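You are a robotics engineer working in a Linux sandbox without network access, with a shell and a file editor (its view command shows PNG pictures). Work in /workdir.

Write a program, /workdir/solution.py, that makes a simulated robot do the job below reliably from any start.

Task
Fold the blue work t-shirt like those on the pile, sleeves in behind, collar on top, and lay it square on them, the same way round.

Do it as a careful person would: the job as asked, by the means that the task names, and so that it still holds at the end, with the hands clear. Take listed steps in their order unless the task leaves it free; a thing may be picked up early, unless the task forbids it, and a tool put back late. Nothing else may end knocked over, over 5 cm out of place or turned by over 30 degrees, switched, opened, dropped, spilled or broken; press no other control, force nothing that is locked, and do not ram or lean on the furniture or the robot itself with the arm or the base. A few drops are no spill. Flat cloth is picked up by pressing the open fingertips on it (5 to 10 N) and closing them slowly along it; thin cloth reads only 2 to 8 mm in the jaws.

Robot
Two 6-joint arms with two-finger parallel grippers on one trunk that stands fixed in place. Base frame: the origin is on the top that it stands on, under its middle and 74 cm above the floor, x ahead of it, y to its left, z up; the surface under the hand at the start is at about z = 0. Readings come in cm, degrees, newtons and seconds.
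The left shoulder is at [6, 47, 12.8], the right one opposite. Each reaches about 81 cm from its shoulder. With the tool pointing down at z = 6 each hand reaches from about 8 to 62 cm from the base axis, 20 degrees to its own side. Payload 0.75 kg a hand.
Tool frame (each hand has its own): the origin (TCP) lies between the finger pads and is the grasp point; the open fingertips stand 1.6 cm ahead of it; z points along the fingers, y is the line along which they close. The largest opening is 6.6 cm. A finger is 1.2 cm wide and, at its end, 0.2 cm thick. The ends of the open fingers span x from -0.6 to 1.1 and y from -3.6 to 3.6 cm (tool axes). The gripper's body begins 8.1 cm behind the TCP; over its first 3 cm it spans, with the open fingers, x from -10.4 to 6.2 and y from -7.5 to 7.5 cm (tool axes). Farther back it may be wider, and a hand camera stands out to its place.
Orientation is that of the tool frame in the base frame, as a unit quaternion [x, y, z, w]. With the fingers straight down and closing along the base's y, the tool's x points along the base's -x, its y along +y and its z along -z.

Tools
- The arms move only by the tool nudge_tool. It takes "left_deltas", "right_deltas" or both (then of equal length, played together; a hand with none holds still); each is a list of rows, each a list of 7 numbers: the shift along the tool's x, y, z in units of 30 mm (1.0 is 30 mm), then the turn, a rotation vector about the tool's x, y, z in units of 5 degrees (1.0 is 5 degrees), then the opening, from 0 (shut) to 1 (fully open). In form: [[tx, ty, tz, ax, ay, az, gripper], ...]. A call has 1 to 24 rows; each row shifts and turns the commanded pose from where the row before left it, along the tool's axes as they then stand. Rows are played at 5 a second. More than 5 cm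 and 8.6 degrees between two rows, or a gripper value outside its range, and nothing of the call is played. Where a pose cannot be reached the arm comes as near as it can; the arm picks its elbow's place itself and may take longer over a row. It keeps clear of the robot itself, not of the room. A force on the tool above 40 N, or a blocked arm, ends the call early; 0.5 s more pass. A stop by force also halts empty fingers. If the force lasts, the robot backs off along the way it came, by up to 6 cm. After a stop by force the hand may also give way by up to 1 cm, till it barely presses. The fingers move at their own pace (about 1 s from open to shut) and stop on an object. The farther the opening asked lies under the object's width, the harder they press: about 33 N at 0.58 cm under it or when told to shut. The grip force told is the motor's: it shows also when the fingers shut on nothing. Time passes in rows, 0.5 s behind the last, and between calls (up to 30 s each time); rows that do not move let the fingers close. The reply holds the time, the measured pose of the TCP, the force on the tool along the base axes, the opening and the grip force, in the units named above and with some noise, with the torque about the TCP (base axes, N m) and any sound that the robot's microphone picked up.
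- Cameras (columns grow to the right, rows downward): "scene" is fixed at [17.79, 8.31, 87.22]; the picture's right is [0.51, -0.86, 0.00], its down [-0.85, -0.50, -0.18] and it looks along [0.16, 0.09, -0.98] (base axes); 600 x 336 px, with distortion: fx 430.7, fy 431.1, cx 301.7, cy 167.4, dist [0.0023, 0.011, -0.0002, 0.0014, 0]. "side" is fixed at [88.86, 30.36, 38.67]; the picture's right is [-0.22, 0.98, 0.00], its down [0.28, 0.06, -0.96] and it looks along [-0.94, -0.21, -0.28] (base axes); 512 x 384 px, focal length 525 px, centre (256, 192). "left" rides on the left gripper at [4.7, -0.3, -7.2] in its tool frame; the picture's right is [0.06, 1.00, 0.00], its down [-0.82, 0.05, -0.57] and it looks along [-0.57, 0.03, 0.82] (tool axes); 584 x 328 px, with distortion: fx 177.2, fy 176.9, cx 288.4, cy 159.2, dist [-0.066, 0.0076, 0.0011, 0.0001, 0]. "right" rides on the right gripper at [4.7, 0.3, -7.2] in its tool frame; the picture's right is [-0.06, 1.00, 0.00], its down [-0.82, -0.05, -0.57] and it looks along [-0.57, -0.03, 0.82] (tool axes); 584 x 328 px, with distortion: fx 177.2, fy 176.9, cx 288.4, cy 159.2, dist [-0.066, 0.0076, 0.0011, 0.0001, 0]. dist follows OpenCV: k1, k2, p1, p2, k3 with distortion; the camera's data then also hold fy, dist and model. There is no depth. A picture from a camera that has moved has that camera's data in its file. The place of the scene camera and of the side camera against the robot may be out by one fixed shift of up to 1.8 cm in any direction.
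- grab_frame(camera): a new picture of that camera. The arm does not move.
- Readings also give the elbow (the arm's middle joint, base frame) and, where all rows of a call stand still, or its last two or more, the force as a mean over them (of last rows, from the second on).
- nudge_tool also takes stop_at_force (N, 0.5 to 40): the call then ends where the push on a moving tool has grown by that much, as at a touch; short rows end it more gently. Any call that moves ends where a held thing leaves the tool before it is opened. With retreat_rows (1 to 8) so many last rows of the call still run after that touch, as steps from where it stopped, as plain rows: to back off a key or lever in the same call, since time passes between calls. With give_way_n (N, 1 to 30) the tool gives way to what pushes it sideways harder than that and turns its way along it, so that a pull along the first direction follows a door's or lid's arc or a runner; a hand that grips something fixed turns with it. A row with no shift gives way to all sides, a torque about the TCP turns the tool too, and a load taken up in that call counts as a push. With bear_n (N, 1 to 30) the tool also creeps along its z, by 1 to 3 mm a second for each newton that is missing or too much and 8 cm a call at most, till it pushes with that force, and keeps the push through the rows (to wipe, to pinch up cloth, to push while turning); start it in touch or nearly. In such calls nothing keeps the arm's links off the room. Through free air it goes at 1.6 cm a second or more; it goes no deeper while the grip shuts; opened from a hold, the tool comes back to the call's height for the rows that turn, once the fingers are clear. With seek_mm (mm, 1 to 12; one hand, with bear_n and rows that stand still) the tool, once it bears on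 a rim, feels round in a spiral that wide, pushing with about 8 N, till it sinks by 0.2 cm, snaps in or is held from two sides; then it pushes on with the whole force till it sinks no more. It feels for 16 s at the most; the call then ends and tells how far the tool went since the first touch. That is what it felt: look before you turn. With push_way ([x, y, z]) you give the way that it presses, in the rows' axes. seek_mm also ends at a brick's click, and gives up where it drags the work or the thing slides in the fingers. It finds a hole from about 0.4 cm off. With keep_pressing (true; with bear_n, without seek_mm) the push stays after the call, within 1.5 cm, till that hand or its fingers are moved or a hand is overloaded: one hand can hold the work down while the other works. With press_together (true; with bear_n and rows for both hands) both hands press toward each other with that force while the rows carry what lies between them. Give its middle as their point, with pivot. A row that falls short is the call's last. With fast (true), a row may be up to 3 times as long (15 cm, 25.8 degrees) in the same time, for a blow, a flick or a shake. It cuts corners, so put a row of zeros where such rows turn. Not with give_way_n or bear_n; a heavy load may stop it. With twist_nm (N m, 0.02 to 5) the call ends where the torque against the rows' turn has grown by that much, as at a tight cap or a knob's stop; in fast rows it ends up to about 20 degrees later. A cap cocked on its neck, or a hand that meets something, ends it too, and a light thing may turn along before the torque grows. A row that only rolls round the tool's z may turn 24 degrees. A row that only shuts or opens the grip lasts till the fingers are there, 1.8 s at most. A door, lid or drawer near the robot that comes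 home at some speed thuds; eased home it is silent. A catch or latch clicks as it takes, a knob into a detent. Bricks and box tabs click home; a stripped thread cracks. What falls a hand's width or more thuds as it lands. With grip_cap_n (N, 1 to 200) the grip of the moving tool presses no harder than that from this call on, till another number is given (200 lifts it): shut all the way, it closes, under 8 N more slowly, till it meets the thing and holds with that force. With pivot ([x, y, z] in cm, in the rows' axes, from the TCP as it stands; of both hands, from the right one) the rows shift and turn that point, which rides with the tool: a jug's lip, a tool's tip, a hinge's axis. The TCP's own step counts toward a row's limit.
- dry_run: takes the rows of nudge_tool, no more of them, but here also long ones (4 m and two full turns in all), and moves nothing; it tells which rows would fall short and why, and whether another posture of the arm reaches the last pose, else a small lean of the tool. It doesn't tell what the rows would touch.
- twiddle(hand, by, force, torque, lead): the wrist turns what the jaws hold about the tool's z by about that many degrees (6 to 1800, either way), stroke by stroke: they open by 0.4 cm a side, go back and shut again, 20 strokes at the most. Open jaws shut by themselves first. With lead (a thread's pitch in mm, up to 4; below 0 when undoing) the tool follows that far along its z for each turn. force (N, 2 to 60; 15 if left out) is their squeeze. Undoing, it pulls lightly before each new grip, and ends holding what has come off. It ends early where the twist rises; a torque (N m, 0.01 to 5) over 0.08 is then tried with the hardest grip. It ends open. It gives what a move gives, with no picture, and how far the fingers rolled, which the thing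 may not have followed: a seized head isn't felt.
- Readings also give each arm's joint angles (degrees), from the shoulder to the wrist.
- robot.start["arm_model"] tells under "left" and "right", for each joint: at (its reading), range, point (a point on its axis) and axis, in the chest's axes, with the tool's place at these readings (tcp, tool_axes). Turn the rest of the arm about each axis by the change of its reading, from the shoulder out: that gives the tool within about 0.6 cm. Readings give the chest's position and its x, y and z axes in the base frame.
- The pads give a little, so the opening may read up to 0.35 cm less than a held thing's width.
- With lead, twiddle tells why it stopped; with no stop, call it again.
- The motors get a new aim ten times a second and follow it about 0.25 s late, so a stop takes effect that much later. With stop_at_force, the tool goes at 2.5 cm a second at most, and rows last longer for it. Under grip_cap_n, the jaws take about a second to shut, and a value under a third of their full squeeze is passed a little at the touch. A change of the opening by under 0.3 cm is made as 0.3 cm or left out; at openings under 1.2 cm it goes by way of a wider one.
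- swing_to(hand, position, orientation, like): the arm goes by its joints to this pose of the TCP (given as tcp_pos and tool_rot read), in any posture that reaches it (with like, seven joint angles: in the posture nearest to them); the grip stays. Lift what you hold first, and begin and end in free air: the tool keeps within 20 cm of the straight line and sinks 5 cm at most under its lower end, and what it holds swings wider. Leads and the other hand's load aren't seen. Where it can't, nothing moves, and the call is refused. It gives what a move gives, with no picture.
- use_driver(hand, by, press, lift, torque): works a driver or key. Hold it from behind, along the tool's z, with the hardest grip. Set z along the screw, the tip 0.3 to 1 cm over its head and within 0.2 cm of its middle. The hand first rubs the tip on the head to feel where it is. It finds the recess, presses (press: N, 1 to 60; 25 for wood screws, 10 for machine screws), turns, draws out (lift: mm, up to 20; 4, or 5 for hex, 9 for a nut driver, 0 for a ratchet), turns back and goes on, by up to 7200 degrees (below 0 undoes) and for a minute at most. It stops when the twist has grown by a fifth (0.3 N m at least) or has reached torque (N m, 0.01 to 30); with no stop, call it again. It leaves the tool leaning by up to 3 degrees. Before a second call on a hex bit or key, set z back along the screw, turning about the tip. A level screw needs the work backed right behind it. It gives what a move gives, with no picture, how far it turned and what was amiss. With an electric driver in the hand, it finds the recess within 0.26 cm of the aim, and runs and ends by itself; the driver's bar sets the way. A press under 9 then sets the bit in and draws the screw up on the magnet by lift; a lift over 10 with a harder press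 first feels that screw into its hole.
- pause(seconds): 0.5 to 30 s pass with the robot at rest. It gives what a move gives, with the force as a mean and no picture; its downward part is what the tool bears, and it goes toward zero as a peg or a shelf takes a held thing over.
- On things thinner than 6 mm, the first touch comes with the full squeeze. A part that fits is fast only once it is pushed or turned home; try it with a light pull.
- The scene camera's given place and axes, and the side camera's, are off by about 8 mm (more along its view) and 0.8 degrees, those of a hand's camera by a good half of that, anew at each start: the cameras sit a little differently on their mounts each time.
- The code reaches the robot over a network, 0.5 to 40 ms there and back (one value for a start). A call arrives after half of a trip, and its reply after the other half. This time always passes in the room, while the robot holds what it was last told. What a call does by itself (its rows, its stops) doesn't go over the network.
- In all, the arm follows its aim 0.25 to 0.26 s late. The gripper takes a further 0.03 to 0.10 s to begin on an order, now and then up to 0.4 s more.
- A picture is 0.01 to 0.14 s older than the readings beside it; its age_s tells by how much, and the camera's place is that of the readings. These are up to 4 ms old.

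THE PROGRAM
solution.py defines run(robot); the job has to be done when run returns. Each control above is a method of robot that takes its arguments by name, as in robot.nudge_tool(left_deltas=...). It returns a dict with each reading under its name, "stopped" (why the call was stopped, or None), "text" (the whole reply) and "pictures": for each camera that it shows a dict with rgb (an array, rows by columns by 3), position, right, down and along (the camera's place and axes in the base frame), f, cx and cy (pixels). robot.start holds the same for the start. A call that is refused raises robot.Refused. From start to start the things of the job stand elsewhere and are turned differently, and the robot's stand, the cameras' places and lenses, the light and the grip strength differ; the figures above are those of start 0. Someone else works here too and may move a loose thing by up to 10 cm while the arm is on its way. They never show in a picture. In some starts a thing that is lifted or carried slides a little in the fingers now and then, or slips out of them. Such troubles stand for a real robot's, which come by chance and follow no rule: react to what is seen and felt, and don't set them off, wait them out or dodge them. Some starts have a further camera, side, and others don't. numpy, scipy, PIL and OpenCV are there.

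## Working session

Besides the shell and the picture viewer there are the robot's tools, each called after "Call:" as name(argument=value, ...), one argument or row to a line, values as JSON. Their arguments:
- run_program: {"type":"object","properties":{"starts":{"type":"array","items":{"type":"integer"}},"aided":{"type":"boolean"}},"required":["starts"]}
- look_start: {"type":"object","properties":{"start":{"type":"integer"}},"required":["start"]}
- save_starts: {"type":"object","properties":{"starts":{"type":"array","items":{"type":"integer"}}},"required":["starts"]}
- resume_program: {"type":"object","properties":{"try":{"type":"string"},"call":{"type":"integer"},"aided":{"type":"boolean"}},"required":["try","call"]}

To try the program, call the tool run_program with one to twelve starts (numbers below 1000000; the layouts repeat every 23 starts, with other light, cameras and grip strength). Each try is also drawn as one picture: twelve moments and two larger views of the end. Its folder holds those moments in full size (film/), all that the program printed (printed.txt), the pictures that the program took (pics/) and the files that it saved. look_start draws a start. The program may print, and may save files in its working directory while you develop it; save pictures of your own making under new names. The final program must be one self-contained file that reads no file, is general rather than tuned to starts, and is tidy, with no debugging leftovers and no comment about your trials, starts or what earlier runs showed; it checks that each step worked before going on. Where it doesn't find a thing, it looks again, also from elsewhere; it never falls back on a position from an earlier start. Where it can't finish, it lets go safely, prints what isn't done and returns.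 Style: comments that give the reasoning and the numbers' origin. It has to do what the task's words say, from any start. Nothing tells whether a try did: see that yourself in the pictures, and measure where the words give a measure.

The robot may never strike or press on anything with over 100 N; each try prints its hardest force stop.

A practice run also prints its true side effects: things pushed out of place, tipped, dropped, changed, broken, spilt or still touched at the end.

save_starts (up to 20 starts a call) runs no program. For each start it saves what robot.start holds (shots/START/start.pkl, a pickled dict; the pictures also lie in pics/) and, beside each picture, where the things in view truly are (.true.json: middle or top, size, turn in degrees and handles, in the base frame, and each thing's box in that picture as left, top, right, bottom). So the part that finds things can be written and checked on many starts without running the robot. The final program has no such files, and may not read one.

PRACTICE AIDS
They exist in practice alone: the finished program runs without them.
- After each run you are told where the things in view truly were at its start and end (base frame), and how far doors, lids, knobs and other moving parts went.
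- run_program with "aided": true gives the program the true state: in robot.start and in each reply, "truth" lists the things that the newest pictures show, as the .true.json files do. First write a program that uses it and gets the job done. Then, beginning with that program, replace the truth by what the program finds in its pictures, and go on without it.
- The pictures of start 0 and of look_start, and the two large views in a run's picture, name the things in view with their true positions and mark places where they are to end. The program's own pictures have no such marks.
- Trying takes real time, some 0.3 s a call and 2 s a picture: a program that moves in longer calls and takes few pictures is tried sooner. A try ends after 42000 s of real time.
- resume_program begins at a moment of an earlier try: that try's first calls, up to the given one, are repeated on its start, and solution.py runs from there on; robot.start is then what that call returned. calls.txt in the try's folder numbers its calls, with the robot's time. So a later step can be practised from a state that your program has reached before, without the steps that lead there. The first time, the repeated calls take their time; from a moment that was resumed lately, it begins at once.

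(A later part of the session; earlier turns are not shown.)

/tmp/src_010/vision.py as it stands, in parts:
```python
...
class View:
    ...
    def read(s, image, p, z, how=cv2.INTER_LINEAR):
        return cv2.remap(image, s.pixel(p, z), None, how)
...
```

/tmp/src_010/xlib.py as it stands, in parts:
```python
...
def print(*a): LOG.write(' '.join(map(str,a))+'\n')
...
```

```bash
cd /workdir; cat src/sight.py; cat src/vision.py
```

```text
from vision import *

class Outline:
    """A closed pattern outline as points 1 cm apart with outward normals. Axes: across the shirt, and toward its collar."""
    def __init__(s, half):
        half = np.array(half, float) * [1, -1]
        s.corners = np.r_[half, half[::-1] * [-1, 1]]
        points, normals = [], []
        for a, b in zip(s.corners, np.roll(s.corners, -1, 0)):
            n = int(round(np.linalg.norm(b - a)))
            points += [a + (b - a) * (k + .5) / n for k in range(n)]
            normals += [unit(b - a)[::-1] * [-1, 1]] * n
        s.points, s.normals = np.array(points), np.array(normals)
        s.u, s.v = s.points[:, 0], -s.points[:, 1]

TOP = [(0, 1.8), (4, 1.4), (7.3, 0), (8.8, 1.6)]
LENGTH, HALF_BODY, HALF_FOLDED, FOLDED_LENGTH = 65., 23.5, 14., 35.4
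SHIRT = Outline(TOP + [(20.3, 6), (36.5, 17), (28, 28.5), (23.7, 25.5), (HALF_BODY, LENGTH)])
PILE = Outline(np.array(TOP + [(HALF_FOLDED, 4.2), (13.2, FOLDED_LENGTH)]) - [0, FOLDED_LENGTH / 2])
PILE_TOP = 5.9

def turned(p, deg):
    c, s = heading(deg)
    return np.asarray(p, float) @ np.array([[c, s], [-s, c]])
def placed(pose, p):
    return turned(p, pose[2]) + pose[:2]
def local(pose, p):
    return turned(np.asarray(p, float) - pose[:2], -pose[2])
def spot(pose, u, v):
    return placed(pose, [u, -v])
def wrap(deg, turn=360):
    return (deg + turn / 2) % turn - turn / 2
def mirrored(pose):
    return np.array([pose[0], -pose[1], wrap(180 - pose[2])])
def signed_distance(mask):
    inside, outside = (cv2.distanceTransform(m.astype(np.uint8), cv2.DIST_L2, 5) for m in (mask, ~mask))
    return cv2.GaussianBlur(np.where(mask, .5 - inside, outside - .5) / PX, (0, 0), 1.)
def filled(polygon):
    mask = np.zeros(GRID.shape[:2], np.uint8)
    cv2.fillPoly(mask, [np.round(cell(polygon)[:, ::-1] * 16).astype(np.int32)], 1, shift=4)
    return mask > 0
PILE_DISTANCE = signed_distance(filled(PILE.corners + [25, 0]))
def from_pile(pose, p):
    q = cell(local(pose, p) + [25, 0])
    return ndimage.map_coordinates(PILE_DISTANCE, np.moveaxis(q, -1, 0), order=1, mode='nearest')

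class Plan:
    """The cloth at one height, seen from above and merged from all views."""
    def __init__(s, views, table, z=.4, pile=None, hanging=False):
        s.views = views
        vote, weight, free = (np.zeros(GRID.shape[:2], np.float32) for _ in range(3))
        s.rgb, colour_weight = np.zeros((*GRID.shape[:2], 3), np.float32), vote + 1e-6
        for v in views:
            says = cv2.GaussianBlur(np.float32([0, -1, 1, -1])[v.label], (0, 0), .7)
            says = v.read(says, GRID, z)
            if pile is not None:
                rim = placed(pile, PILE.corners * 1.1)
                shadow = np.r_[rim, v.pos[:2] + (rim - v.pos[:2]) * v.pos[2] / (v.pos[2] - PILE_TOP - 1)]
                says[filled(cv2.convexHull(shadow.astype(np.float32))[:, 0])] = 0
            sharp = (v.focal[0] * v.pos[2] / (((GRID - v.pos[:2])**2).sum(-1) + v.pos[2]**2))**3
            vote, weight, free = vote + says * sharp, weight + np.abs(says) * sharp, np.minimum(free, says)
            s.rgb += v.read(v.rgb, GRID, z) * (np.abs(says) * sharp)[..., None]
            colour_weight += np.abs(says) * sharp
        s.rgb /= colour_weight[..., None]
        far, near, left, right = np.nan_to_num(table, nan=99) - .7
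        x, y = GRID[..., 0], GRID[..., 1]
        top = (x < min(far, 70)) & (x > -min(near, 12)) & (y < left) & (y > -right) & (np.hypot(x, y) > 5)
        s.known = top & (weight > .3)
        cloth = s.known & (vote > 0)
        if hanging:
            cloth &= free > -.5
        cloth = ndimage.binary_fill_holes(cv2.morphologyEx(cloth.astype(np.uint8), cv2.MORPH_OPEN, np.ones((3, 3), np.uint8)))
        parts, count = ndimage.label(cloth)
        sizes = np.bincount(parts.ravel(), minlength=2)[1:] / PX**2
        s.cloth = np.isin(parts, 1 + np.flatnonzero(sizes > max(15, .15 * sizes.max())))
        s.known |= s.cloth
        s.area = s.cloth.sum() / PX**2
        s.evidence = np.where(s.cloth, 1., np.where(s.known, -1., 0.)).astype(np.float32)
        nearest = ndimage.distance_transform_edt(~s.known, return_distances=False, return_indices=True)
        s.distance = signed_distance(s.cloth[tuple(nearest)])
        s.slope = np.gradient(cv2.GaussianBlur(s.distance, (0, 0), 2.), 1 / PX)
        s.trusted = cv2.erode(s.known.astype(np.uint8), np.ones((3, 3), np.uint8))

    def search(s, points, normals, turns, anchor=None, solid=None):
        """Pose at which cloth lies just inside the given outline points and none just outside."""
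        step, reach = int(PX), int(np.linalg.norm(points, axis=1).max()) + 5
        coarse = cv2.GaussianBlur(s.evidence, (0, 0), 2.)[::step, ::step]
        best = -np.inf, None
        for turn in turns:
            kernel = np.zeros((2 * reach + 1,) * 2, np.float32)
            for offset in (-3, -1.2, 1.2, 3):
                np.add.at(kernel, tuple(np.round(turned(points + offset * normals, turn) + reach).astype(int).T), -np.sign(offset) / 4 / len(points))
            if solid is not None:
                np.add.at(kernel, tuple(np.round(turned(solid, turn) + reach).astype(int).T), 1 / len(solid))
            score = cv2.filter2D(coarse, -1, kernel, borderType=cv2.BORDER_CONSTANT)
            if anchor is not None:
                point, at, slack = anchor
                score -= .1 * (np.linalg.norm(GRID[::step, ::step] + turned(point, turn) - at, axis=-1) / slack)**2
            i = np.unravel_index(score.argmax(), score.shape)
            if score[i] > best[0]:
                best = score[i], np.r_[GRID[::step, ::step][i], turn]
        return best[1]

    def fit(s, points, normals, pose, weights=1.):
        """Refine a pose; also gives the share of the points in view that lie within 1 cm of the cloth's edge."""
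        pose, middle = np.array(pose, float), np.average(points, 0, np.ones(len(points)) * weights)
        for gate in (3, 3, 2, 2, 1.5, 1, 1, .7, .7, .7):
            p, n, pivot = placed(pose, points), turned(normals, pose[2]), placed(pose, middle)
            miss, seen = sample(s.distance, p, 1), sample(s.trusted, p) * weights
            facing = (np.stack([sample(g, p, 1) for g in s.slope], -1) * n).sum(1) > .6
            w = seen * facing / (1 + (miss / gate)**2)**2
            arm = p - pivot
            J = np.c_[n, np.radians(arm[:, 0] * n[:, 1] - arm[:, 1] * n[:, 0])]
            move = np.linalg.solve(J.T @ (J * w[:, None]) + np.diag([.5, .5, .02]), -J.T @ (w * miss))
            pose[2] += move[2]
            pose[:2] = pivot + move[:2] - turned(middle, pose[2])
        return pose, float((seen * facing * (np.abs(miss) < 1)).sum() / max(seen.sum(), .6 * np.sum(np.ones(len(points)) * weights)))

    def fit_near(s, outline, pose, u, v, radius):
        return s.fit(outline.points, outline.normals, pose, np.exp(-(np.hypot(outline.u - u, outline.v - v) / radius)**4))

    def fit_part(s, part, pose):
        return s.fit(SHIRT.points[part], SHIRT.normals[part], pose)

    def rim(s, start, direction):
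        """Where the cloth ends, going from start in this direction (degrees): the median of three rays 1 cm apart."""
        steps = np.arange(0, 60, .1)
        rays = start + np.arange(-1, 2)[:, None, None] * heading(direction + 90) + steps[:, None] * heading(direction)
        outside = sample(s.distance, rays, 1) >= 0
        outside[:, -1] = True
        return start + np.median(steps[outside.argmax(1)]) * heading(direction)

    def ink(s, within):
        """Places of the white and of the yellow lettering."""
        red, blue = s.rgb[..., 0], s.rgb[..., 2]
        inked = within & (red > 1.6 * np.median(red[within]))
        yellow = inked & (red > 1.15 * blue)
        return GRID[inked & (blue > 1.25 * np.median(blue[within]))], GRID[yellow]

def find_pile(views, table, guess=None, top=PILE_TOP):
    plan = Plan(views, table, top)
    solid = np.mgrid[-12:12.1:2, -14:16.1:2].reshape(2, -1).T * [1, -1]
    if guess is None:
        pose = plan.search(PILE.points, PILE.normals, range(0, 360, 6), solid=solid)
        white, yellow = plan.ink(plan.cloth & (from_pile(pose, GRID) < -4))
        if len(white) and len(yellow) and local(pose, white.mean(0))[1] < local(pose, yellow.mean(0))[1]:
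            pose[2] += 180
    else:
        pose = plan.search(PILE.points, PILE.normals, guess[2] + np.arange(-24, 25, 6), (np.zeros(2), guess[:2], 10), solid)
    for gate in (4, 2, 1.2):
        rims, weights = [], []
        for v in views:
            rays, _, _, beyond = v.edges[TABLE]
            p = np.stack([v.ground(rays, z) for z in np.linspace(.6, top - .4, 4)])
            ok = (np.abs(from_pile(pose, p).min(0)) < gate) & (beyond == CLOTH)
            rims.append(p[:, ok])
            weights.append(np.full(ok.sum(), v.focal[0] / np.linalg.norm(v.pos - [*pose[:2], 0]) / 5))
        rims, weights = np.concatenate(rims, 1), np.concatenate(weights)
        if len(weights) < 40:
            return None, 0.
        pose = least_squares(lambda q: from_pile(q, rims).min(0) * weights, pose, loss='cauchy', f_scale=.4, diff_step=1e-3, x_scale=[1, 1, 4]).x
    pose[2] = wrap(pose[2])
    return pose, float(sample(plan.evidence, placed(pose, solid)).mean())
import cv2, numpy as np
from scipy.optimize import least_squares
from scipy.spatial.transform import Rotation as Rot
from scipy import ndimage

UNSEEN, TABLE, CLOTH, BEYOND = 0, 1, 2, 3
PLATES = np.array([[6., 47.], [6., -47.]])
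PLATE_HALF = 10.2
PX = 4.
MAP_X, MAP_Y = (-26., 82.), (-100., 100.)
GRID = np.stack(np.meshgrid(np.arange(*MAP_X, 1 / PX), np.arange(*MAP_Y, 1 / PX), indexing='ij'), -1)

def unit(v):
    v = np.asarray(v, float)
    return v / np.maximum(np.linalg.norm(v, axis=-1, keepdims=True), 1e-9)
def heading(deg):
    return np.stack([np.cos(np.radians(deg)), np.sin(np.radians(deg))], -1)
def angle(v):
    return float(np.degrees(np.arctan2(v[1], v[0])))
def cell(p):
    return (np.asarray(p, float)[..., :2] - [MAP_X[0], MAP_Y[0]]) * PX
def sample(image, p, order=0):
    return ndimage.map_coordinates(image, np.moveaxis(cell(p), -1, 0), order=order, mode='constant')

class View:
    def __init__(s, picture, side):
        s.flip = np.array([1., side, 1.])
        s.pos = np.array(picture['position'], float) * s.flip
        s.axes = np.array([picture[k] for k in ('right', 'down', 'along')], float) * s.flip
        s.focal = np.array([picture['f'], picture.get('fy', picture['f'])])
        s.centre = np.array([picture['cx'], picture['cy']])
        s.dist = np.array(picture.get('dist', np.zeros(5)), float)
        rgb = cv2.GaussianBlur(np.asarray(picture['rgb'], np.float32), (0, 0), .7) + 3
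        patch = s.read(rgb, GRID[cell([5, 0]).astype(int)[0]:cell([48, 0]).astype(int)[0]:4, 220:580:4], 0).reshape(-1, 3)
        patch = patch[patch.min(1) > 0]
        light = patch.sum(1)
        white = np.median(patch[light >= .8 * np.percentile(light, 95)], 0)
        s.rgb = rgb / white
        smooth = cv2.GaussianBlur(s.rgb, (0, 0), .8)
        blue, green = np.log(smooth[..., 2] / smooth[..., 0]), np.log(smooth[..., 1] / smooth[..., 0])
        light = s.rgb.mean(2)
        s.label = np.full(light.shape, UNSEEN, np.uint8)
        s.label[(blue < -.17) & (light > .15)] = BEYOND
        s.label[blue > .22] = CLOTH
        s.label[(blue > .22) & (green > .5)] = BEYOND
        s.label[(light > .64) & (np.abs(blue) < .17)] = TABLE
        s.edges = {k: s.outline(k) for k in (TABLE, CLOTH)}
    def mirror(s):
        s.pos, s.axes = s.pos * [1, -1, 1], s.axes * [1, -1, 1]
    def pixel(s, p, z):
        q = (np.concatenate([p[..., :2], np.full_like(p[..., :1], z)], -1) - s.pos) @ s.axes.T
        xy = q[..., :2] / np.maximum(q[..., 2:], 1e-3)
        r = (xy * xy).sum(-1, keepdims=True)
        px = xy * (1 + s.dist[0] * r + s.dist[1] * r * r) * s.focal + s.centre
        return np.where(r < 6, px, -99).astype(np.float32)
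    def read(s, image, p, z, how=cv2.INTER_LINEAR):
        return cv2.remap(image, s.pixel(p, z), None, how)
    def rays(s, px):
        K = np.array([[s.focal[0], 0, s.centre[0]], [0, s.focal[1], s.centre[1]], [0, 0, 1]])
        xy = cv2.undistortPoints(px.reshape(-1, 1, 2).astype(float), K, s.dist).reshape(-1, 2)
        return np.c_[xy, np.ones(len(xy))]
    def outline(s, kind):
        """Border of one kind: ray of each point, ray of a neighbour along the border and outside it, and what lies outside"""
        soft = cv2.GaussianBlur((s.label == kind).astype(np.float32), (0, 0), 1.2)
        gx, gy = cv2.Sobel(soft, cv2.CV_32F, 1, 0, scale=1 / 8), cv2.Sobel(soft, cv2.CV_32F, 0, 1, scale=1 / 8)
        inside = (soft > .5).astype(np.uint8)
        rim = inside > cv2.erode(inside, np.ones((3, 3), np.uint8))
        rim[:4], rim[-4:], rim[:, :4], rim[:, -4:] = 0, 0, 0, 0
        v, u = np.nonzero(rim & (np.hypot(gx, gy) > .15))
        if not len(v): v, u = np.array([5]), np.array([5])
        g = np.c_[gx[v, u], gy[v, u]]
        out = -unit(g)
        px = np.c_[u, v] + out * ((soft[v, u] - .5) / np.maximum(np.linalg.norm(g, axis=1), .1))[:, None]
        beyond = ndimage.map_coordinates(s.label, (px + 3.5 * out).T[::-1], order=0, mode='nearest')
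        return s.rays(px), s.rays(px + out[:, ::-1] * [1, -1]), s.rays(px + out), beyond
    def ground(s, rays, z, nudge=np.zeros(6)):
        d = rays @ s.axes @ Rot.from_rotvec(np.radians(nudge[:3])).as_matrix().T
        o = s.pos + nudge[3:]
        return o[:2] + d[:, :2] * ((o[2] - z) / np.maximum(-d[:, 2], .05))[:, None]
    def border(s, kind, z, nudge=np.zeros(6)):
        rays, along, out, beyond = s.edges[kind]
        p = s.ground(rays, z, nudge)
        t = unit(s.ground(along, z, nudge) - p)
        n = t[:, ::-1] * [1, -1]
        return p, n * np.sign(((s.ground(out, z, nudge) - p) * n).sum(1))[:, None], beyond
    def settle(s, nudge):
        s.axes, s.pos = s.axes @ Rot.from_rotvec(np.radians(nudge[:3])).as_matrix().T, s.pos + nudge[3:]

SIDES = np.array([[1., 0], [-1, 0], [0, 1], [0, -1]])
SIDE_FROM = (44., 0., 40., 40.)
OCTAGON = heading(np.array([-135., -90, -45, 0, 45, 90, 135]))

def mode(values, width):
    v = np.sort(values)
    count = np.searchsorted(v, v + width) - np.arange(len(v))
    i = count.argmax()
    return float(np.median(v[i:i + count[i]])), int(count[i])

def register(views, spreads, table=None):
    """Correct the views' poses by the base plates and the table's edges."""
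    fixed = table is not None
    table = np.array(table, float) if fixed else np.full(4, np.nan)
    x = np.zeros((len(views), 6))
    for gate in (6., 4., 2.5, 1.2, .7):
        found, seen = [], [[] for _ in SIDES]
        for i, v in enumerate(views):
            p, n, beyond = v.border(TABLE, .2, x[i])
            close = np.linalg.norm(p - v.pos[:2], axis=1) < 1.7 * v.pos[2]
            for centre in PLATES:
                for normal in OCTAGON:
                    d = p - centre
                    ok = close & (beyond == UNSEEN) & (n @ normal < -.95) & (np.abs(d @ [normal[1], -normal[0]]) < 3.2 + gate) & (np.abs(d @ normal - PLATE_HALF) < gate)
                    if ok.sum() >= 4:
                        middle, count = mode(d[ok] @ normal, 1.)
                        ok &= np.abs(d @ normal - middle) < .6
                        found.append((i, v.edges[TABLE][0][ok], normal, centre @ normal + PLATE_HALF, None, min(1, count / 15)))
            for k, normal in enumerate(SIDES):
                ok = close & (beyond == BEYOND) & (n @ normal > .96) & (p @ normal > SIDE_FROM[k])
                if fixed:
                    ok &= np.abs(p @ normal - table[k]) < 2 * gate
                if ok.sum() >= 25:
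                    middle, count = mode(p[ok] @ normal, gate)
                    ok &= np.abs(p @ normal - middle) < gate
                    if count >= 25:
                        found.append((i, v.edges[TABLE][0][ok], normal, None, k, 1.5))
                        seen[k].append(middle)
        if not fixed:
            table = np.array([np.median(m) if m else np.nan for m in seen])
        found = [(i, rays[::max(1, len(rays) // 25)], *rest) for i, rays, *rest in found]
        def residuals(z):
            nudges, sides = z[:-4].reshape(-1, 6), z[-4:]
            r = [((views[i].ground(rays, .2, nudges[i]) @ normal) - (at if k is None else sides[k])) * weight / .15 / np.sqrt(len(rays))
                 for i, rays, normal, at, k, weight in found]
            return np.concatenate(r + [(nudges / spreads).ravel(), (sides - np.nan_to_num(table)) * (20 if fixed else .01)])
        z = least_squares(residuals, np.r_[x.ravel(), np.nan_to_num(table)], loss='soft_l1', max_nfev=8).x
        x = z[:-4].reshape(-1, 6)
        if not fixed:
            table = np.where(np.isnan(table), np.nan, z[-4:])
    for v, nudge in zip(views, x):
        v.settle(nudge)
    for i, v in enumerate(views):
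        v.nudge = x[i]
        v.marks = (sum(f[0] == i and f[4] is None for f in found), sum(f[0] == i and f[4] is not None for f in found))
    return table
SCENE_SPREAD = np.array([.7, .7, .7, 1.2, 1.2, 1.6])
HAND_SPREAD = np.array([3., 3., 3., .6, .6, .6])
```

```bash
cd /workdir; cat tools/vs.py; cat tools/sm.py; cat tools/ev.py; cat tools/lk.py; cat tools/rp.py; ls runs | tail -14; python3 tools/vs.py 011 heap 4 4 0 70 -50 50 0 1 2 3 4 5 7 9 10 14 16 19
```

```text
# vs.py run pattern ncols scale x0 x1 y0 y1 starts... : sheet of the program's plan drawings
import sys,glob,cv2,os; sys.path.insert(0,'/workdir/tools')
from vw import sheet
run,pat,n,sc=sys.argv[1],sys.argv[2],int(sys.argv[3]),float(sys.argv[4]); x0,x1,y0,y1=map(float,sys.argv[5:9]); ims=[]
for a in sys.argv[9:]:
    st,_,ix=a.partition(':')
    fs=sorted(f for p in pat.split(',') for f in glob.glob(f'/workdir/runs/{run}_start{st}/v*_{p}.jpg'))
    if ix: fs=[fs[int(i)] for i in ix.split(',') if -len(fs)<=int(i)<len(fs)]
    for f in fs:
        im=cv2.imread(f)[int((82-x1)*8):int((82-x0)*8),int((100-y1)*8):int((100-y0)*8)]
        im=cv2.resize(im,None,fx=sc/8,fy=sc/8,interpolation=cv2.INTER_AREA); cv2.putText(im,st+' '+os.path.basename(f)[1:-4],(3,14),0,.5,(0,0,255),1); ims.append(im)
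print(len(ims)); sheet(ims,n,'/workdir/out/a.png')
# sm.py run starts... : one line per start
import sys,re,glob
run=sys.argv[1]; sts=sys.argv[2:] or sorted((d.split('start')[1] for d in glob.glob(f'/workdir/runs/{run}_start*')),key=int)
for st in sts:
    out=[]
    for l in open(f'/workdir/runs/{run}_start{st}/log.txt'):
        if m:=re.match(r'  # span (\S+)',l): out.append('s%.0f'%float(m[1]))
        elif m:=re.match(r"  # (\d+) lobe.*'share': ([\d.]+)",l): out.append(f'lobe{m[2]}')
        elif m:=re.match(r"  # (\d+) laid.*'shares': (\[.*?\]), 'yellow': (\d+)",l): out.append(f'LAID{m[2].replace(" ","")}y{m[3]}')
        elif m:=re.match(r'  # (\d+) (heap|tail|turn|tuck|strip|packet|done)',l): out.append(m[2])
        elif l.startswith('STOP'):
            l=re.sub(r'stopped in row \d+ \((\w)\w+ hand\): ',r'\1:',l[8:].strip()); out.append('!'+l.replace('the held thing left the tool','slip').replace('no shoulder shows','')[:24].split(';')[0])
    print(st,' '.join(out))
# ev.py run start... : compact log (events only, plus the move before each stop)
import sys,re
run=sys.argv[1]; n=int(sys.argv[2])
for st in sys.argv[3:]:
    L=[l.rstrip() for l in open(f'/workdir/runs/{run}_start{st}/log.txt') if '# truth' not in l]
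    print('==',st); out=[]
    for i,l in enumerate(L):
        near=any('>>' in x or 'STOP' in x for x in L[i+1:i+1+n])
        if l.startswith('t=') and not near: continue
        if re.match(r'  # (\d+ (hang|up|above|reverse|down|stopped)$|pile|table)',l): continue
        l=re.sub(r' w=\d+','',l).replace('; the commanded pose is now the measured one','').replace('.0,',',').replace('.0]',']').replace(', ',',')
        print(l[:190])
import pickle,glob,re,sys; sys.path[:0]=['/workdir/tools','/workdir/src']
from vw import *
def looks(run,st):
    d=f'/workdir/runs/{run}_start{st}'; L=pickle.load(open(d+'/looks.pkl','rb'))
    fs=sorted((f for f in glob.glob(d+'/pics/*.png') if not f.split('/')[-1].startswith('000')),key=lambda f:int(f.split('/')[-1].split('_')[0])); i=0
    for l in L:
        l['files']=dict(zip(l['cams'],fs[i:i+len(l['cams'])])); i+=len(l['cams'])
    return L
if __name__=='__main__':
    # lk.py run tags cams ncols width [crop l,t,r,b fractions] starts
    run,tags,cams,n,w,crop=sys.argv[1],sys.argv[2].split(','),sys.argv[3].split(','),int(sys.argv[4]),int(sys.argv[5]),list(map(float,sys.argv[6].split(','))); ims=[]
    for st in sys.argv[7:]:
        for c in cams:
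            for k,l in enumerate(looks(run,st)):
                if l['tag'] in tags and c in l['files']:
                    im=cv2.imread(l['files'][c]); H,W=im.shape[:2]; im=im[int(crop[1]*H):int(crop[3]*H),int(crop[0]*W):int(crop[2]*W)]
                    im=np.clip(im*(200/np.percentile(im,97)),0,255).astype(np.uint8)
                    im=cv2.resize(im,(w,int(w*im.shape[0]/im.shape[1])),interpolation=cv2.INTER_AREA); cv2.putText(im,f"{st} {k} {l['tag']}",(3,14),0,.5,(0,0,255),1); ims.append(im)
    print(len(ims)); sheet(ims,n,'/workdir/out/a.png')
"""replay of a look: Plan from saved pictures"""
import sys,json; sys.path[:0]=['/workdir/tools','/workdir/src']
from lk import looks
from sight import *
def pic(f):
    d=json.load(open(f[:-4]+'.json')); d=d.get('camera',d) if isinstance(d.get('camera'),dict) else d
    d['rgb']=cv2.imread(f)[:,:,::-1]; return d
def views_of(run,st,k,L=None):
    L=L or looks(run,st); l0,l=L[0],L[k]
    V0=[View(pic(f),l0['side']) for f in l0['files'].values()]
    register(V0,np.array([SCENE_SPREAD]+[HAND_SPREAD]*(len(V0)-1)))
    sc=V0[0]
    if l0['side']!=l['side']: sc.mirror()
    V=[View(pic(f),l['side']) for c,f in l['files'].items() if c!='side']
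    V[0].pos,V[0].axes=sc.pos,sc.axes
    if len(V)>1: register(V[1:],np.array([HAND_SPREAD]*(len(V)-1)),l['table'])
    return V,l
def plan_of(run,st,k,L=None,**kw):
    V,l=views_of(run,st,k,L); kw.setdefault('pile',l['pile'])
    return Plan(V,l['table'],**kw),l
010_start8
010_start9
011_start0
011_start1
011_start10
011_start14
011_start16
011_start19
011_start2
011_start3
011_start4
011_start5
011_start7
011_start9
21
```

View /workdir/out/a.png

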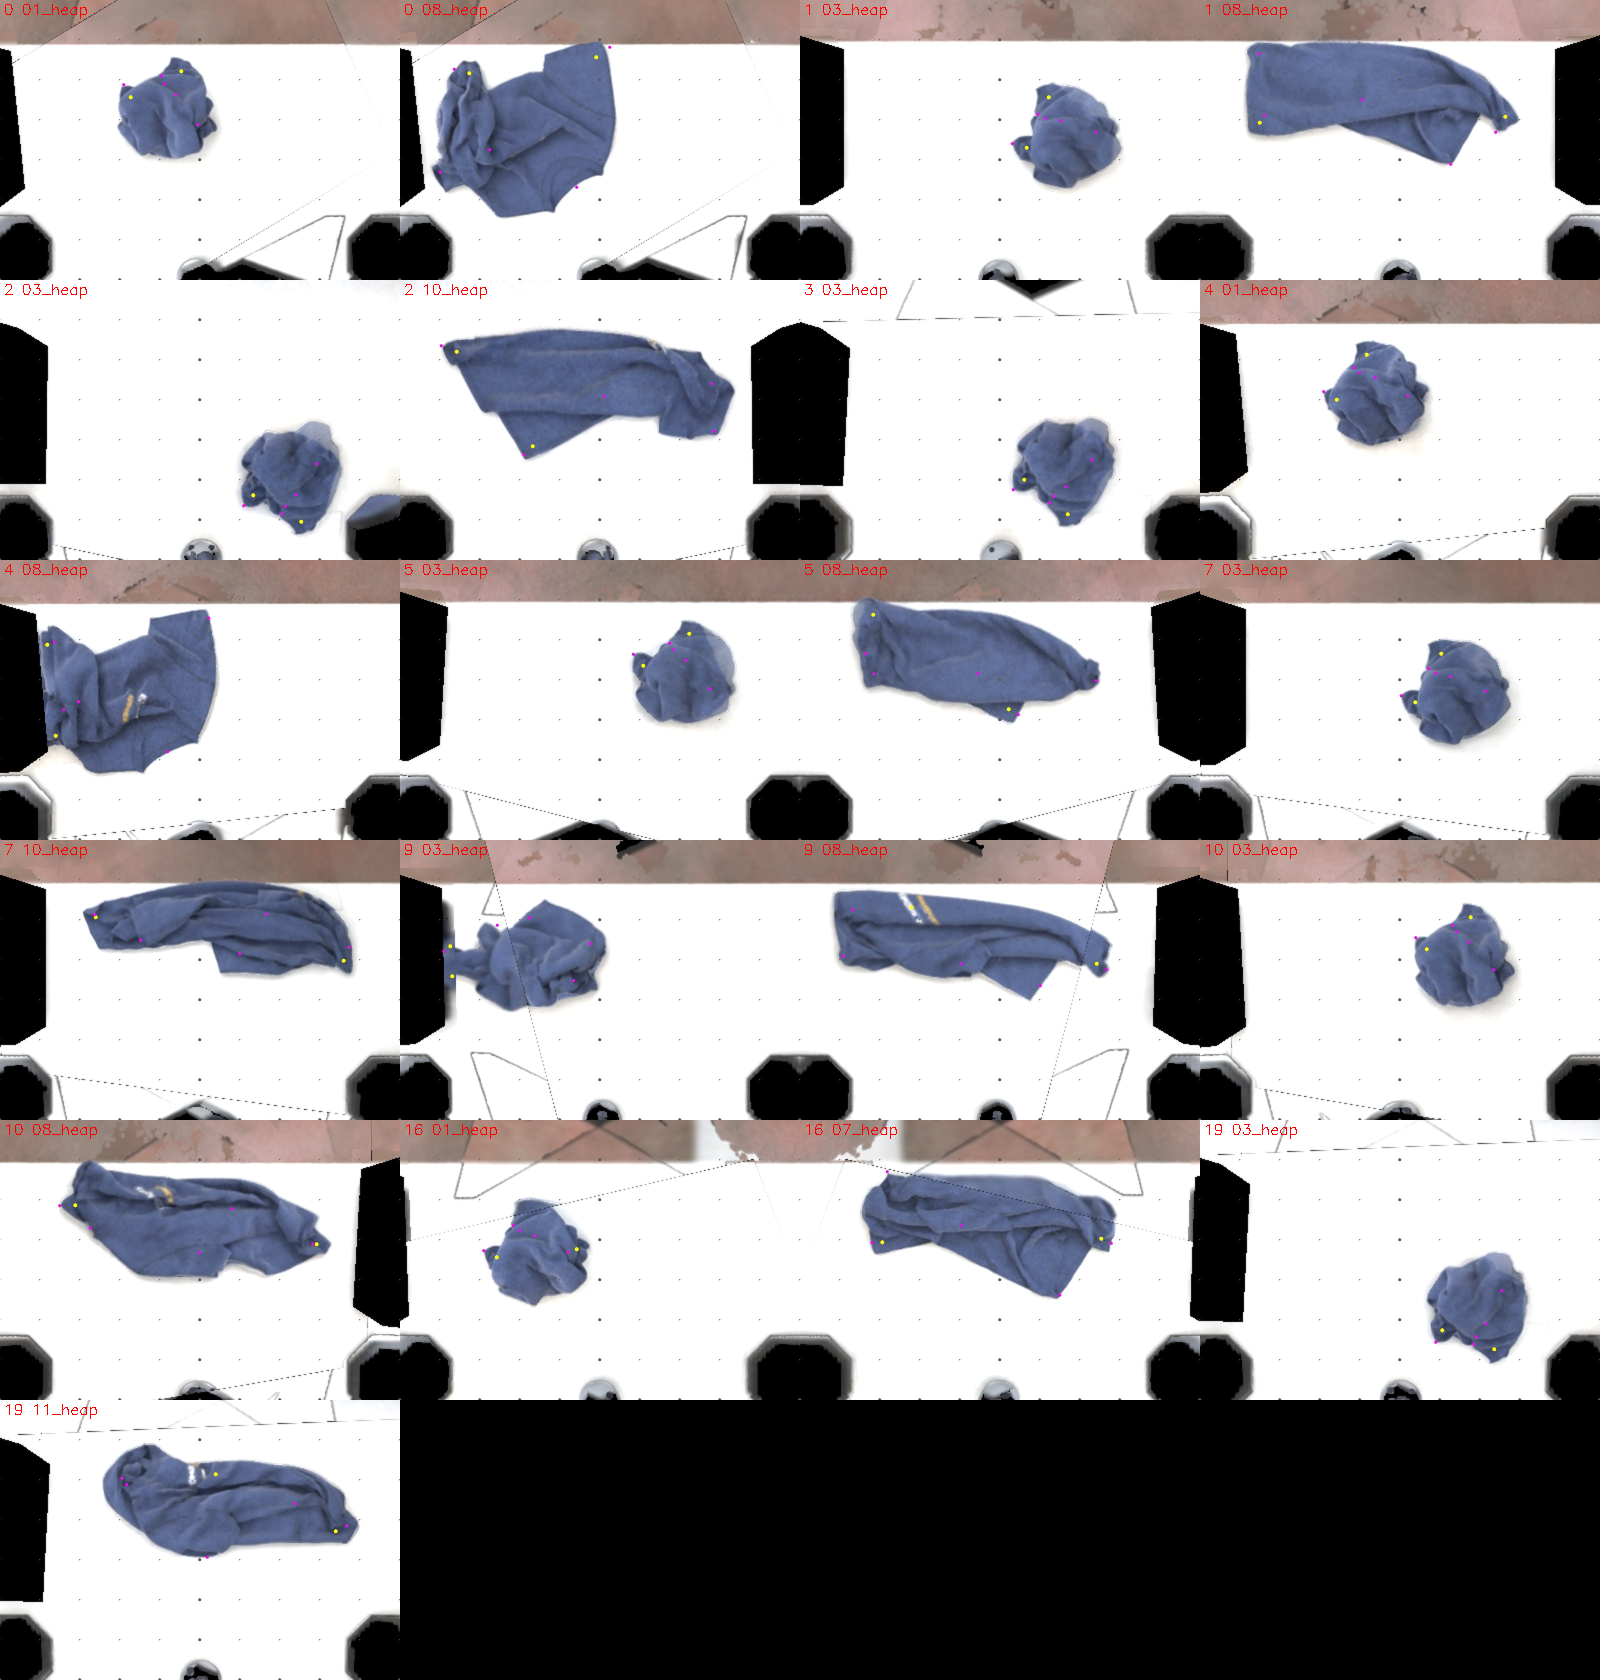

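```bash
cd /workdir; python3 tools/sm.py 011; python3 tools/vs.py 011 tail,lobe 4 3.6 0 70 -55 55 0:0,1 2:0,1 4:0,1 7:0,1 19:0,1 9:0,1 1:0,1 5:0,1 10:0,1 16:0,1
```

```text
0 heap tail s70 lobe0.95 s56 LAID[0.88,0.93]y11 tuck !r:the force on the tool  tail !r:the force on the tool  tail s76 lobe0.03 ! heap tail s70 lobe0.86 ! !dev cap fold
1 heap tail s75 lobe0.82 ! tail s74 lobe0.71 ! heap tail s74 lobe0.89 ! !dev cap fold
2 heap tail s74 lobe0.96 s56 LAID[0.88,0.96]y12 tuck !r:the force on the tool  tail !r:slip tail s75 lobe0.82 ! heap tail s75 lobe0.76 ! !dev cap fold
3 heap tail !the pinch is empty tail !the pinch is empty tail !the pinch is empty tail !the pinch is empty tail !the pinch is empty tail s61 lobe0.74 !
4 heap tail s75 lobe0.98 s59 LAID[0.98,0.98]y12 tuck !r:the force on the tool  tail !r:the force on the tool  tail s76 lobe0.02 ! heap tail s75 lobe0.77 ! !dev cap fold
5 heap tail s74 lobe0.43 ! tail s65 lobe0.83 ! heap tail s74 lobe0.3 ! !dev cap fold
7 heap tail s76 lobe0.98 s59 LAID[0.98,0.96]y13 tuck !r:the force on the tool  tail !r:the force on the tool  tail s74 lobe0.34 ! heap tail s68 lobe0.62 ! !dev cap fold
9 heap tail s75 lobe0.94 !r:slip tail s76 lobe0.68 ! heap tail !r:slip tail s76 lobe0.93 s61 LAID[1.0,0.95]y11 tuck !l:slip !dev cap fold
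10 heap tail s74 lobe0.89 ! tail s74 lobe0.81 ! heap tail s74 lobe0.53 ! !dev cap fold
14 !r:the force on the tool  !r:the force on the tool  !r:the force on the tool  !r:the force on the tool  !r:the force on the tool  !r:the force on the tool 
16 heap tail s75 lobe0.74 ! tail !the pinch is empty tail s74 lobe0.85 ! heap tail s74 lobe0.31 ! !dev cap fold
19 heap tail s74 lobe0.96 s57 LAID[0.98,0.95]y12 tuck !r:the force on the tool  tail !r:the force on the tool  tail !l:slip tail s74 lobe0.84 ! heap tail s74 lobe0.48 ! !dev cap fold
20
```

View /workdir/out/a.png

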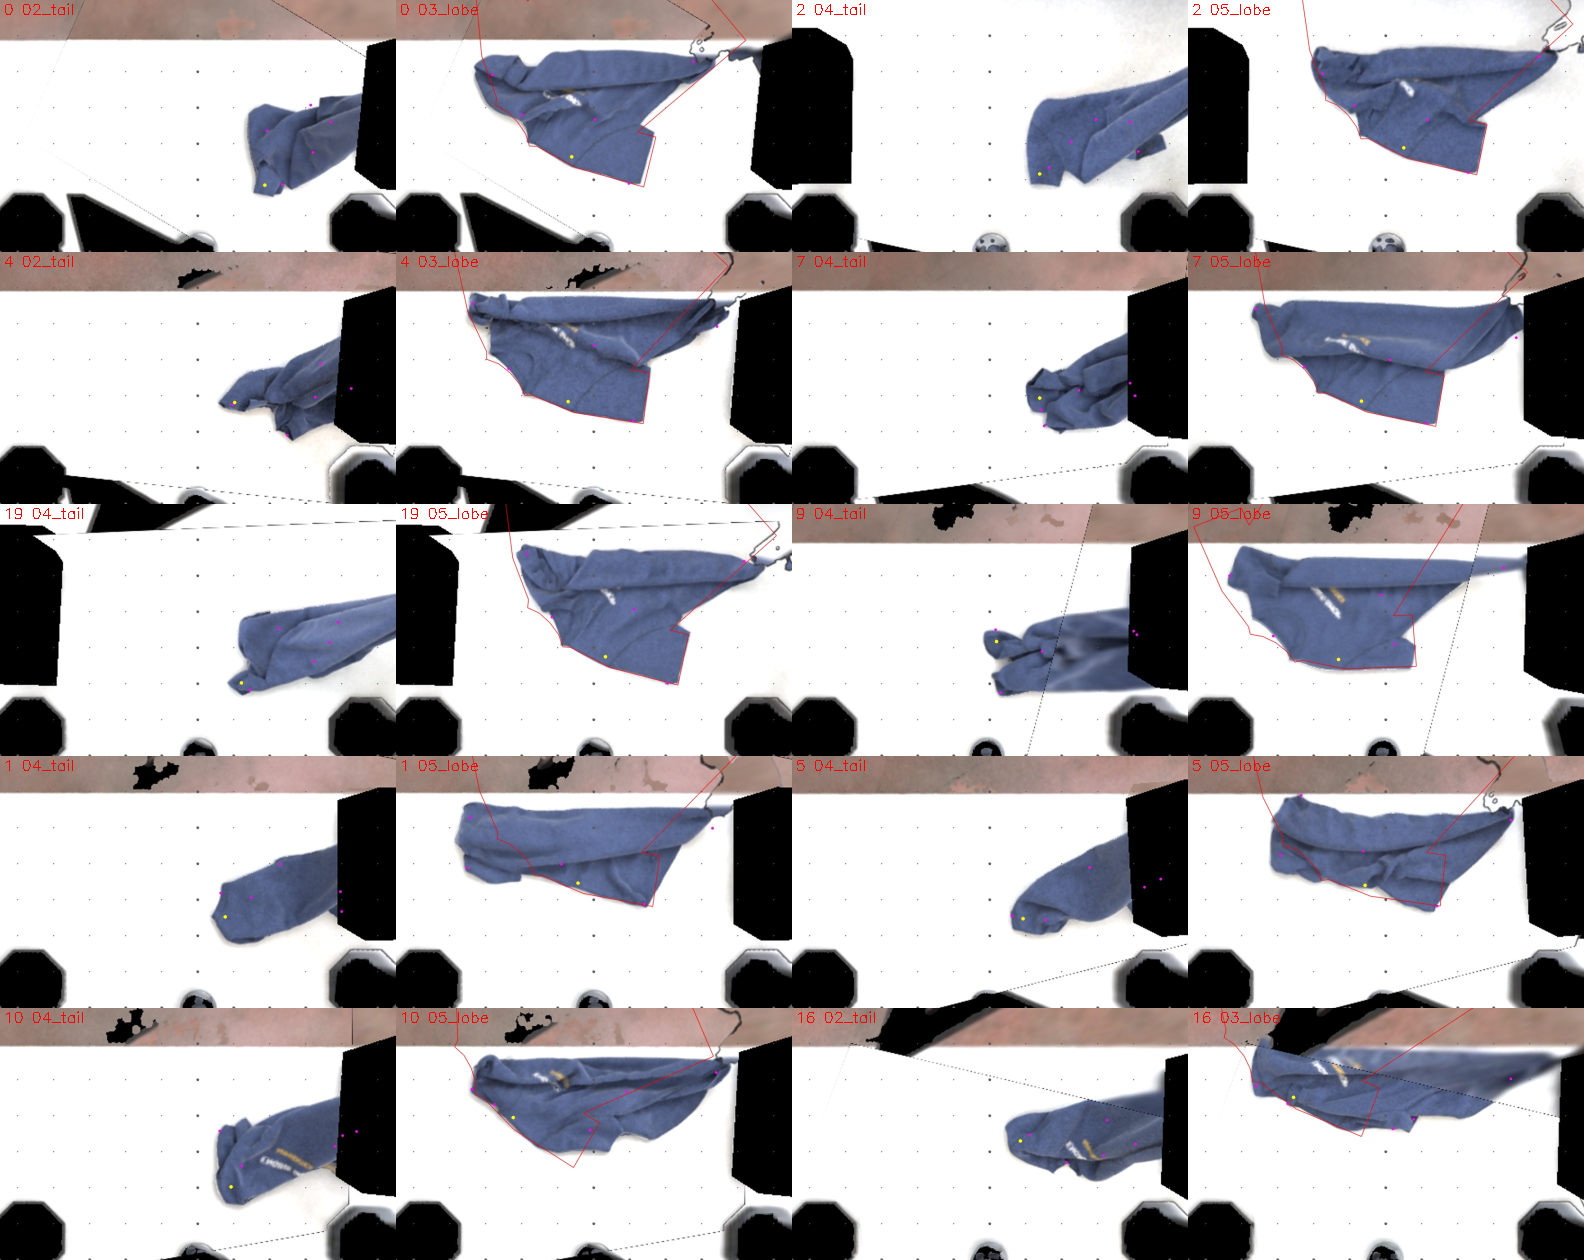

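```bash
cd /workdir; python3 tools/ev.py 011 2 9 | head -60; grep -n -B3 "STOPPED" runs/011_start4/log.txt | grep -v truth | cut -c1-220 | head -12; cat tools/mock2.py | head -60
```

```text
== 9
  # corner [32.6,-0.8,283.1] 0.64
  # 3 heap {} area 708 dots [[43.3,37.3],[35.8,36.8]]
  # 4 tail {} area 747 dots [[31.6,-2]]
  # span 75.1
  # 5 lobe {'pose': [29.8,31.42,57.94],'share': 0.94,'anchor': [20.41,9.54]} area 1509 dots [[26.7,13.1]]
t=58.6 n=16 P[26.7,13.1,1,-12.1] t0 e[0.4,-0.5,0.8] F[-1,-0,13] o0.86
t=60.5 n=9 P[46,27,54,-26.6] t65 e[-16.2,-12,-34.9] F[-1,2,-0] o0.0 N[46,-23,54,31] t68 e[5.4,-8.3,-34.9] F[1,0,-0] o0.18
    >> ['stopped in row 4 (right hand): the held thing left the tool']
STOPPED stopped in row 4 (right hand): the held thing left the tool
  # 6 tail {} area 865 dots [[21,-1.8]]
  # span 75.6
  # 7 lobe {'pose': [42.27,44.39,55.56],'share': 0.68,'anchor': [30.58,21.03]} area 1242 dots [[38.4,26.2]]
  # corner [37.6,40.2,182.8] 0.81
t=92.7 n=4 N[38,-24.8,4,34.8] t0 e[-0.1,-0,-0.1] F[10,7,-3] o0.18
t=94.6 n=7 N[38,-24.8,16,34.8] t0 e[-0.3,-0.1,-0.8] F[2,2,-6] o2.99
STOPPED no shoulder shows
  # corner [38.3,40.8,180] 0.86
  # 8 heap {} area 1127 dots [[39,-24.4],[53.1,21.9]]
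  # 9 tail {} area 553 dots [[24.6,-8.4]]
t=119.4 n=1 P[36,38.2,52,-27.3] t43 e[0.2,0.1,-0.6] F[-1,-1,-8] o0.0 N[36,-29.2,52,39.2] t47 e[-0.2,0.3,-0.2] F[5,4,2] o0.23
t=120.4 n=1 P[36,40.5,52,-27.3] t42 e[0.2,-1.8,-0.5] F[4,-1,12] o0.0 N[36,-31.5,52,39.2] t46 e[-0.1,2.2,-0.3] F[-3,-2,-9] o0.23
    >> ['stopped in row 1 (right hand): the held thing left the tool']
STOPPED stopped in row 1 (right hand): the held thing left the tool
  # 10 tail {} area 788 dots [[28.7,-2.9]]
  # span 75.5
  # 11 lobe {'pose': [42.87,35.31,35.27],'share': 0.93,'anchor': [9.22,1.42]} area 1670 dots [[32.9,19.6]]
  # span 60.7
  # 12 laid {'pose': [28.98,37.63,1.38],'turns': [2.82,3.82],'length': 65.53,'shares': [1,0.95],'yellow': 11.94,'ink': [-0.23,-17.84],'near': [-19.5,-19.6,-20.5,-21.6,-22.9],'far': [22.4,22.
  # 12 tuck {} area 2868 dots [[17.6,33.6],[20,-26.3]]
t=174.8 n=15 P[17.6,33.6,1,-88.6] t0 e[0.8,-0.5,0.8] F[1,-1,4] o0.85 N[20,-26.3,1,91.4] t0 e[0.8,0.9,0.8] F[-2,-2,2] o0.79
    >> ['stopped in row 12 (left hand): the held thing left the tool']
STOPPED stopped in row 12 (left hand): the held thing left the tool
t=177.0 n=8 P[18.4,33.1,16,-88.7] t0 e[-0.1,0.1,-0.5] F[1,-1,-5] o2.93
STOPPED dev cap fold
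40-  # 4 tuck {} area 2991 dots [[17.1, 32.9], [17.8, -28.7]]
41-t=65.3 w=1032 n=15 P[17.1, 32.9, 1.0, -90.3] t0 e[0.2, -0.6, 0.9] F[-1.0, -0.0, 3.0] o2.64 N[17.8, -28.7, 1.0, 89.7] t0 e[0.3, 0.5, 0.8] F[1.0, 1.0, 0.0] o2.51
42-    >> ['stopped in row 10 (right hand): the force on the tool passed its limit at 44 N (the readings are from after the stop); the commanded pose is now the measured one']
43:STOPPED stopped in row 10 (right hand): the force on the tool passed its limit at 44 N (the readings are from after the stop); the commanded pose is now the measured one
--
49-  # 5 tail {} area 2952 dots [[20.9, 33.5]]
50-t=78.7 w=1110 n=14 P[20.9, 33.5, 1.0, -83.9] t0 e[0.3, -0.2, 0.9] F[-2.0, -0.0, 6.0] o2.71
51-    >> ['stopped in row 9 (right hand): the force on the tool passed its limit at 40 N (the readings are from after the stop); the commanded pose is now the measured one']
52:STOPPED stopped in row 9 (right hand): the force on the tool passed its limit at 40 N (the readings are from after the stop); the commanded pose is now the measured one
--
72-  # corner [57.4, -1.9, 8.5] 0.8
73-t=111.7 w=1545 n=4 N[38.0, -35.9, 4.0, 19.1] t0 e[0.1, -0.1, -0.5] F[12.0, 4.0, -2.0] o0.0
"""kinematic stand-in with fixed pictures, to catch coding errors only"""
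import sys,os,pickle; sys.path[:0]=['/workdir/tools','/workdir/src']
from mock import *
st=3; d=f'/tmp/mock_start{sys.argv[1]}'; os.system(f'rm -rf {d}; mkdir -p {d}'); os.chdir(d)
import job as J
from rp import pic,looks
L=looks('010',3); cur=[0]
class M(Mock):
    def grab_frame(s,camera):
        if camera=='side': raise s.Refused('no')
        f=L[cur[0]]['files']; f=f if camera in f else L[7]['files']
        return {'pictures':{camera:pic(f[camera])},'truth':s.truth}
r=M(st); j=J.Job(r); j.survey()
def see(self,guess,top=0): self.pile=np.array(guess); J.log('  # pile',J.rr(guess)); return self.views()
J.Job.see_pile=see
j.make_room()
A=np.array
def t(k,f,*a):
    cur[0]=k
    try: return f(*a)
    except J.Stopped as e: J.log('STOP',f.__name__,e)
t(3,lambda: j.take_corner(j.views())); t(4,j.take_tail); t(5,j.take_shoulder,72); t(5,j.lay,58)
cur[0]=7; pl,pose=j.spread(); t(7,j.turn_over,pl,pose,pose); t(7,j.recover); j.arms.release(J.BOTH); t(7,j.fold_sides,pl,pose); t(7,j.tuck,pl,pose,11.5,10.5,21)
if sys.argv[1]=='1': j.square=90.; j.pile[2]=j.home[2]=90.
J.edge_at=lambda plan,pose,side,v: side*13.5
t(10,j.fold_across,A([25,31,0.]))
J.Job.find_packet=lambda s,pl,m:(A([12.5,-19,90.]),27,36)
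t(10,j.stack); t(10,j.slide_pile,j.home,1.8)
```

```bash
cd /workdir; cat > tools/pst.py <<'E'
# pst.py runs... : pinch statistics by distance from the shoulder
import sys,re,glob,numpy as np
R=[]
for run in sys.argv[1:]:
  for f in glob.glob(f'/workdir/runs/{run}_start*/log.txt'):
    L=open(f).read().split('\n')
    for i,l in enumerate(L):
        if not l.startswith('t='): continue
        for m in re.finditer(r'([PN])(\[.*?\]) t(\d+) e(\[.*?\]) F(\[.*?\]) o(\S+)',l):
            p,e,F=eval(m[2]),eval(m[4]),eval(m[5])
            if p[2]<1.9 and float(m[6])<3:
                r=np.hypot(p[0]-6,p[1]-(47 if m[1]=='P' else -47)); R.append((r,int(m[3]),p[2],p[2]+e[2],F[2],float(m[6]),'limit' in L[i+1]))
R=np.array(R)
for a,b in ((0,20),(20,24),(24,30),(30,36),(36,42),(42,48),(48,54),(54,60),(60,80)):
    q=R[(R[:,0]>=a)&(R[:,0]<b)]; ok=q[q[:,6]==0]
    if len(ok): print(a,b,'n',len(q),'stops',int(q[:,6].sum()),'cmd %.2f'%ok[:,2].mean(),'z',np.percentile(ok[:,3],[5,50,95]).round(2),'F',np.percentile(ok[:,4],[5,50,95]).round(),'empty',int((ok[:,5]<.08).sum()))
E
python3 tools/pst.py 008 009 010 011
```

```text
0 20 n 9 stops 6 cmd 1.00 z [1.71 1.8  1.8 ] F [ 3.  4. 26.] empty 0
20 24 n 13 stops 8 cmd 1.00 z [1.72 1.8  1.88] F [ 5. 20. 28.] empty 0
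24 30 n 5 stops 0 cmd 1.00 z [1.72 1.8  2.14] F [ 5. 20. 30.] empty 0
30 36 n 8 stops 0 cmd 1.00 z [1.8  2.   2.06] F [ 8. 18. 21.] empty 0
36 42 n 24 stops 0 cmd 1.00 z [1.7 1.8 2. ] F [10. 14. 17.] empty 1
42 48 n 26 stops 0 cmd 1.00 z [1.72 1.9  2.18] F [ 7. 12. 17.] empty 1
48 54 n 16 stops 0 cmd 1.00 z [1.6  1.85 2.08] F [ 8. 10. 13.] empty 0
54 60 n 39 stops 0 cmd 1.00 z [1.59 1.9  2.31] F [ 6. 11. 17.] empty 2
60 80 n 39 stops 0 cmd 1.14 z [1.07 2.1  3.1 ] F [ 2.  9. 15.] empty 9
```

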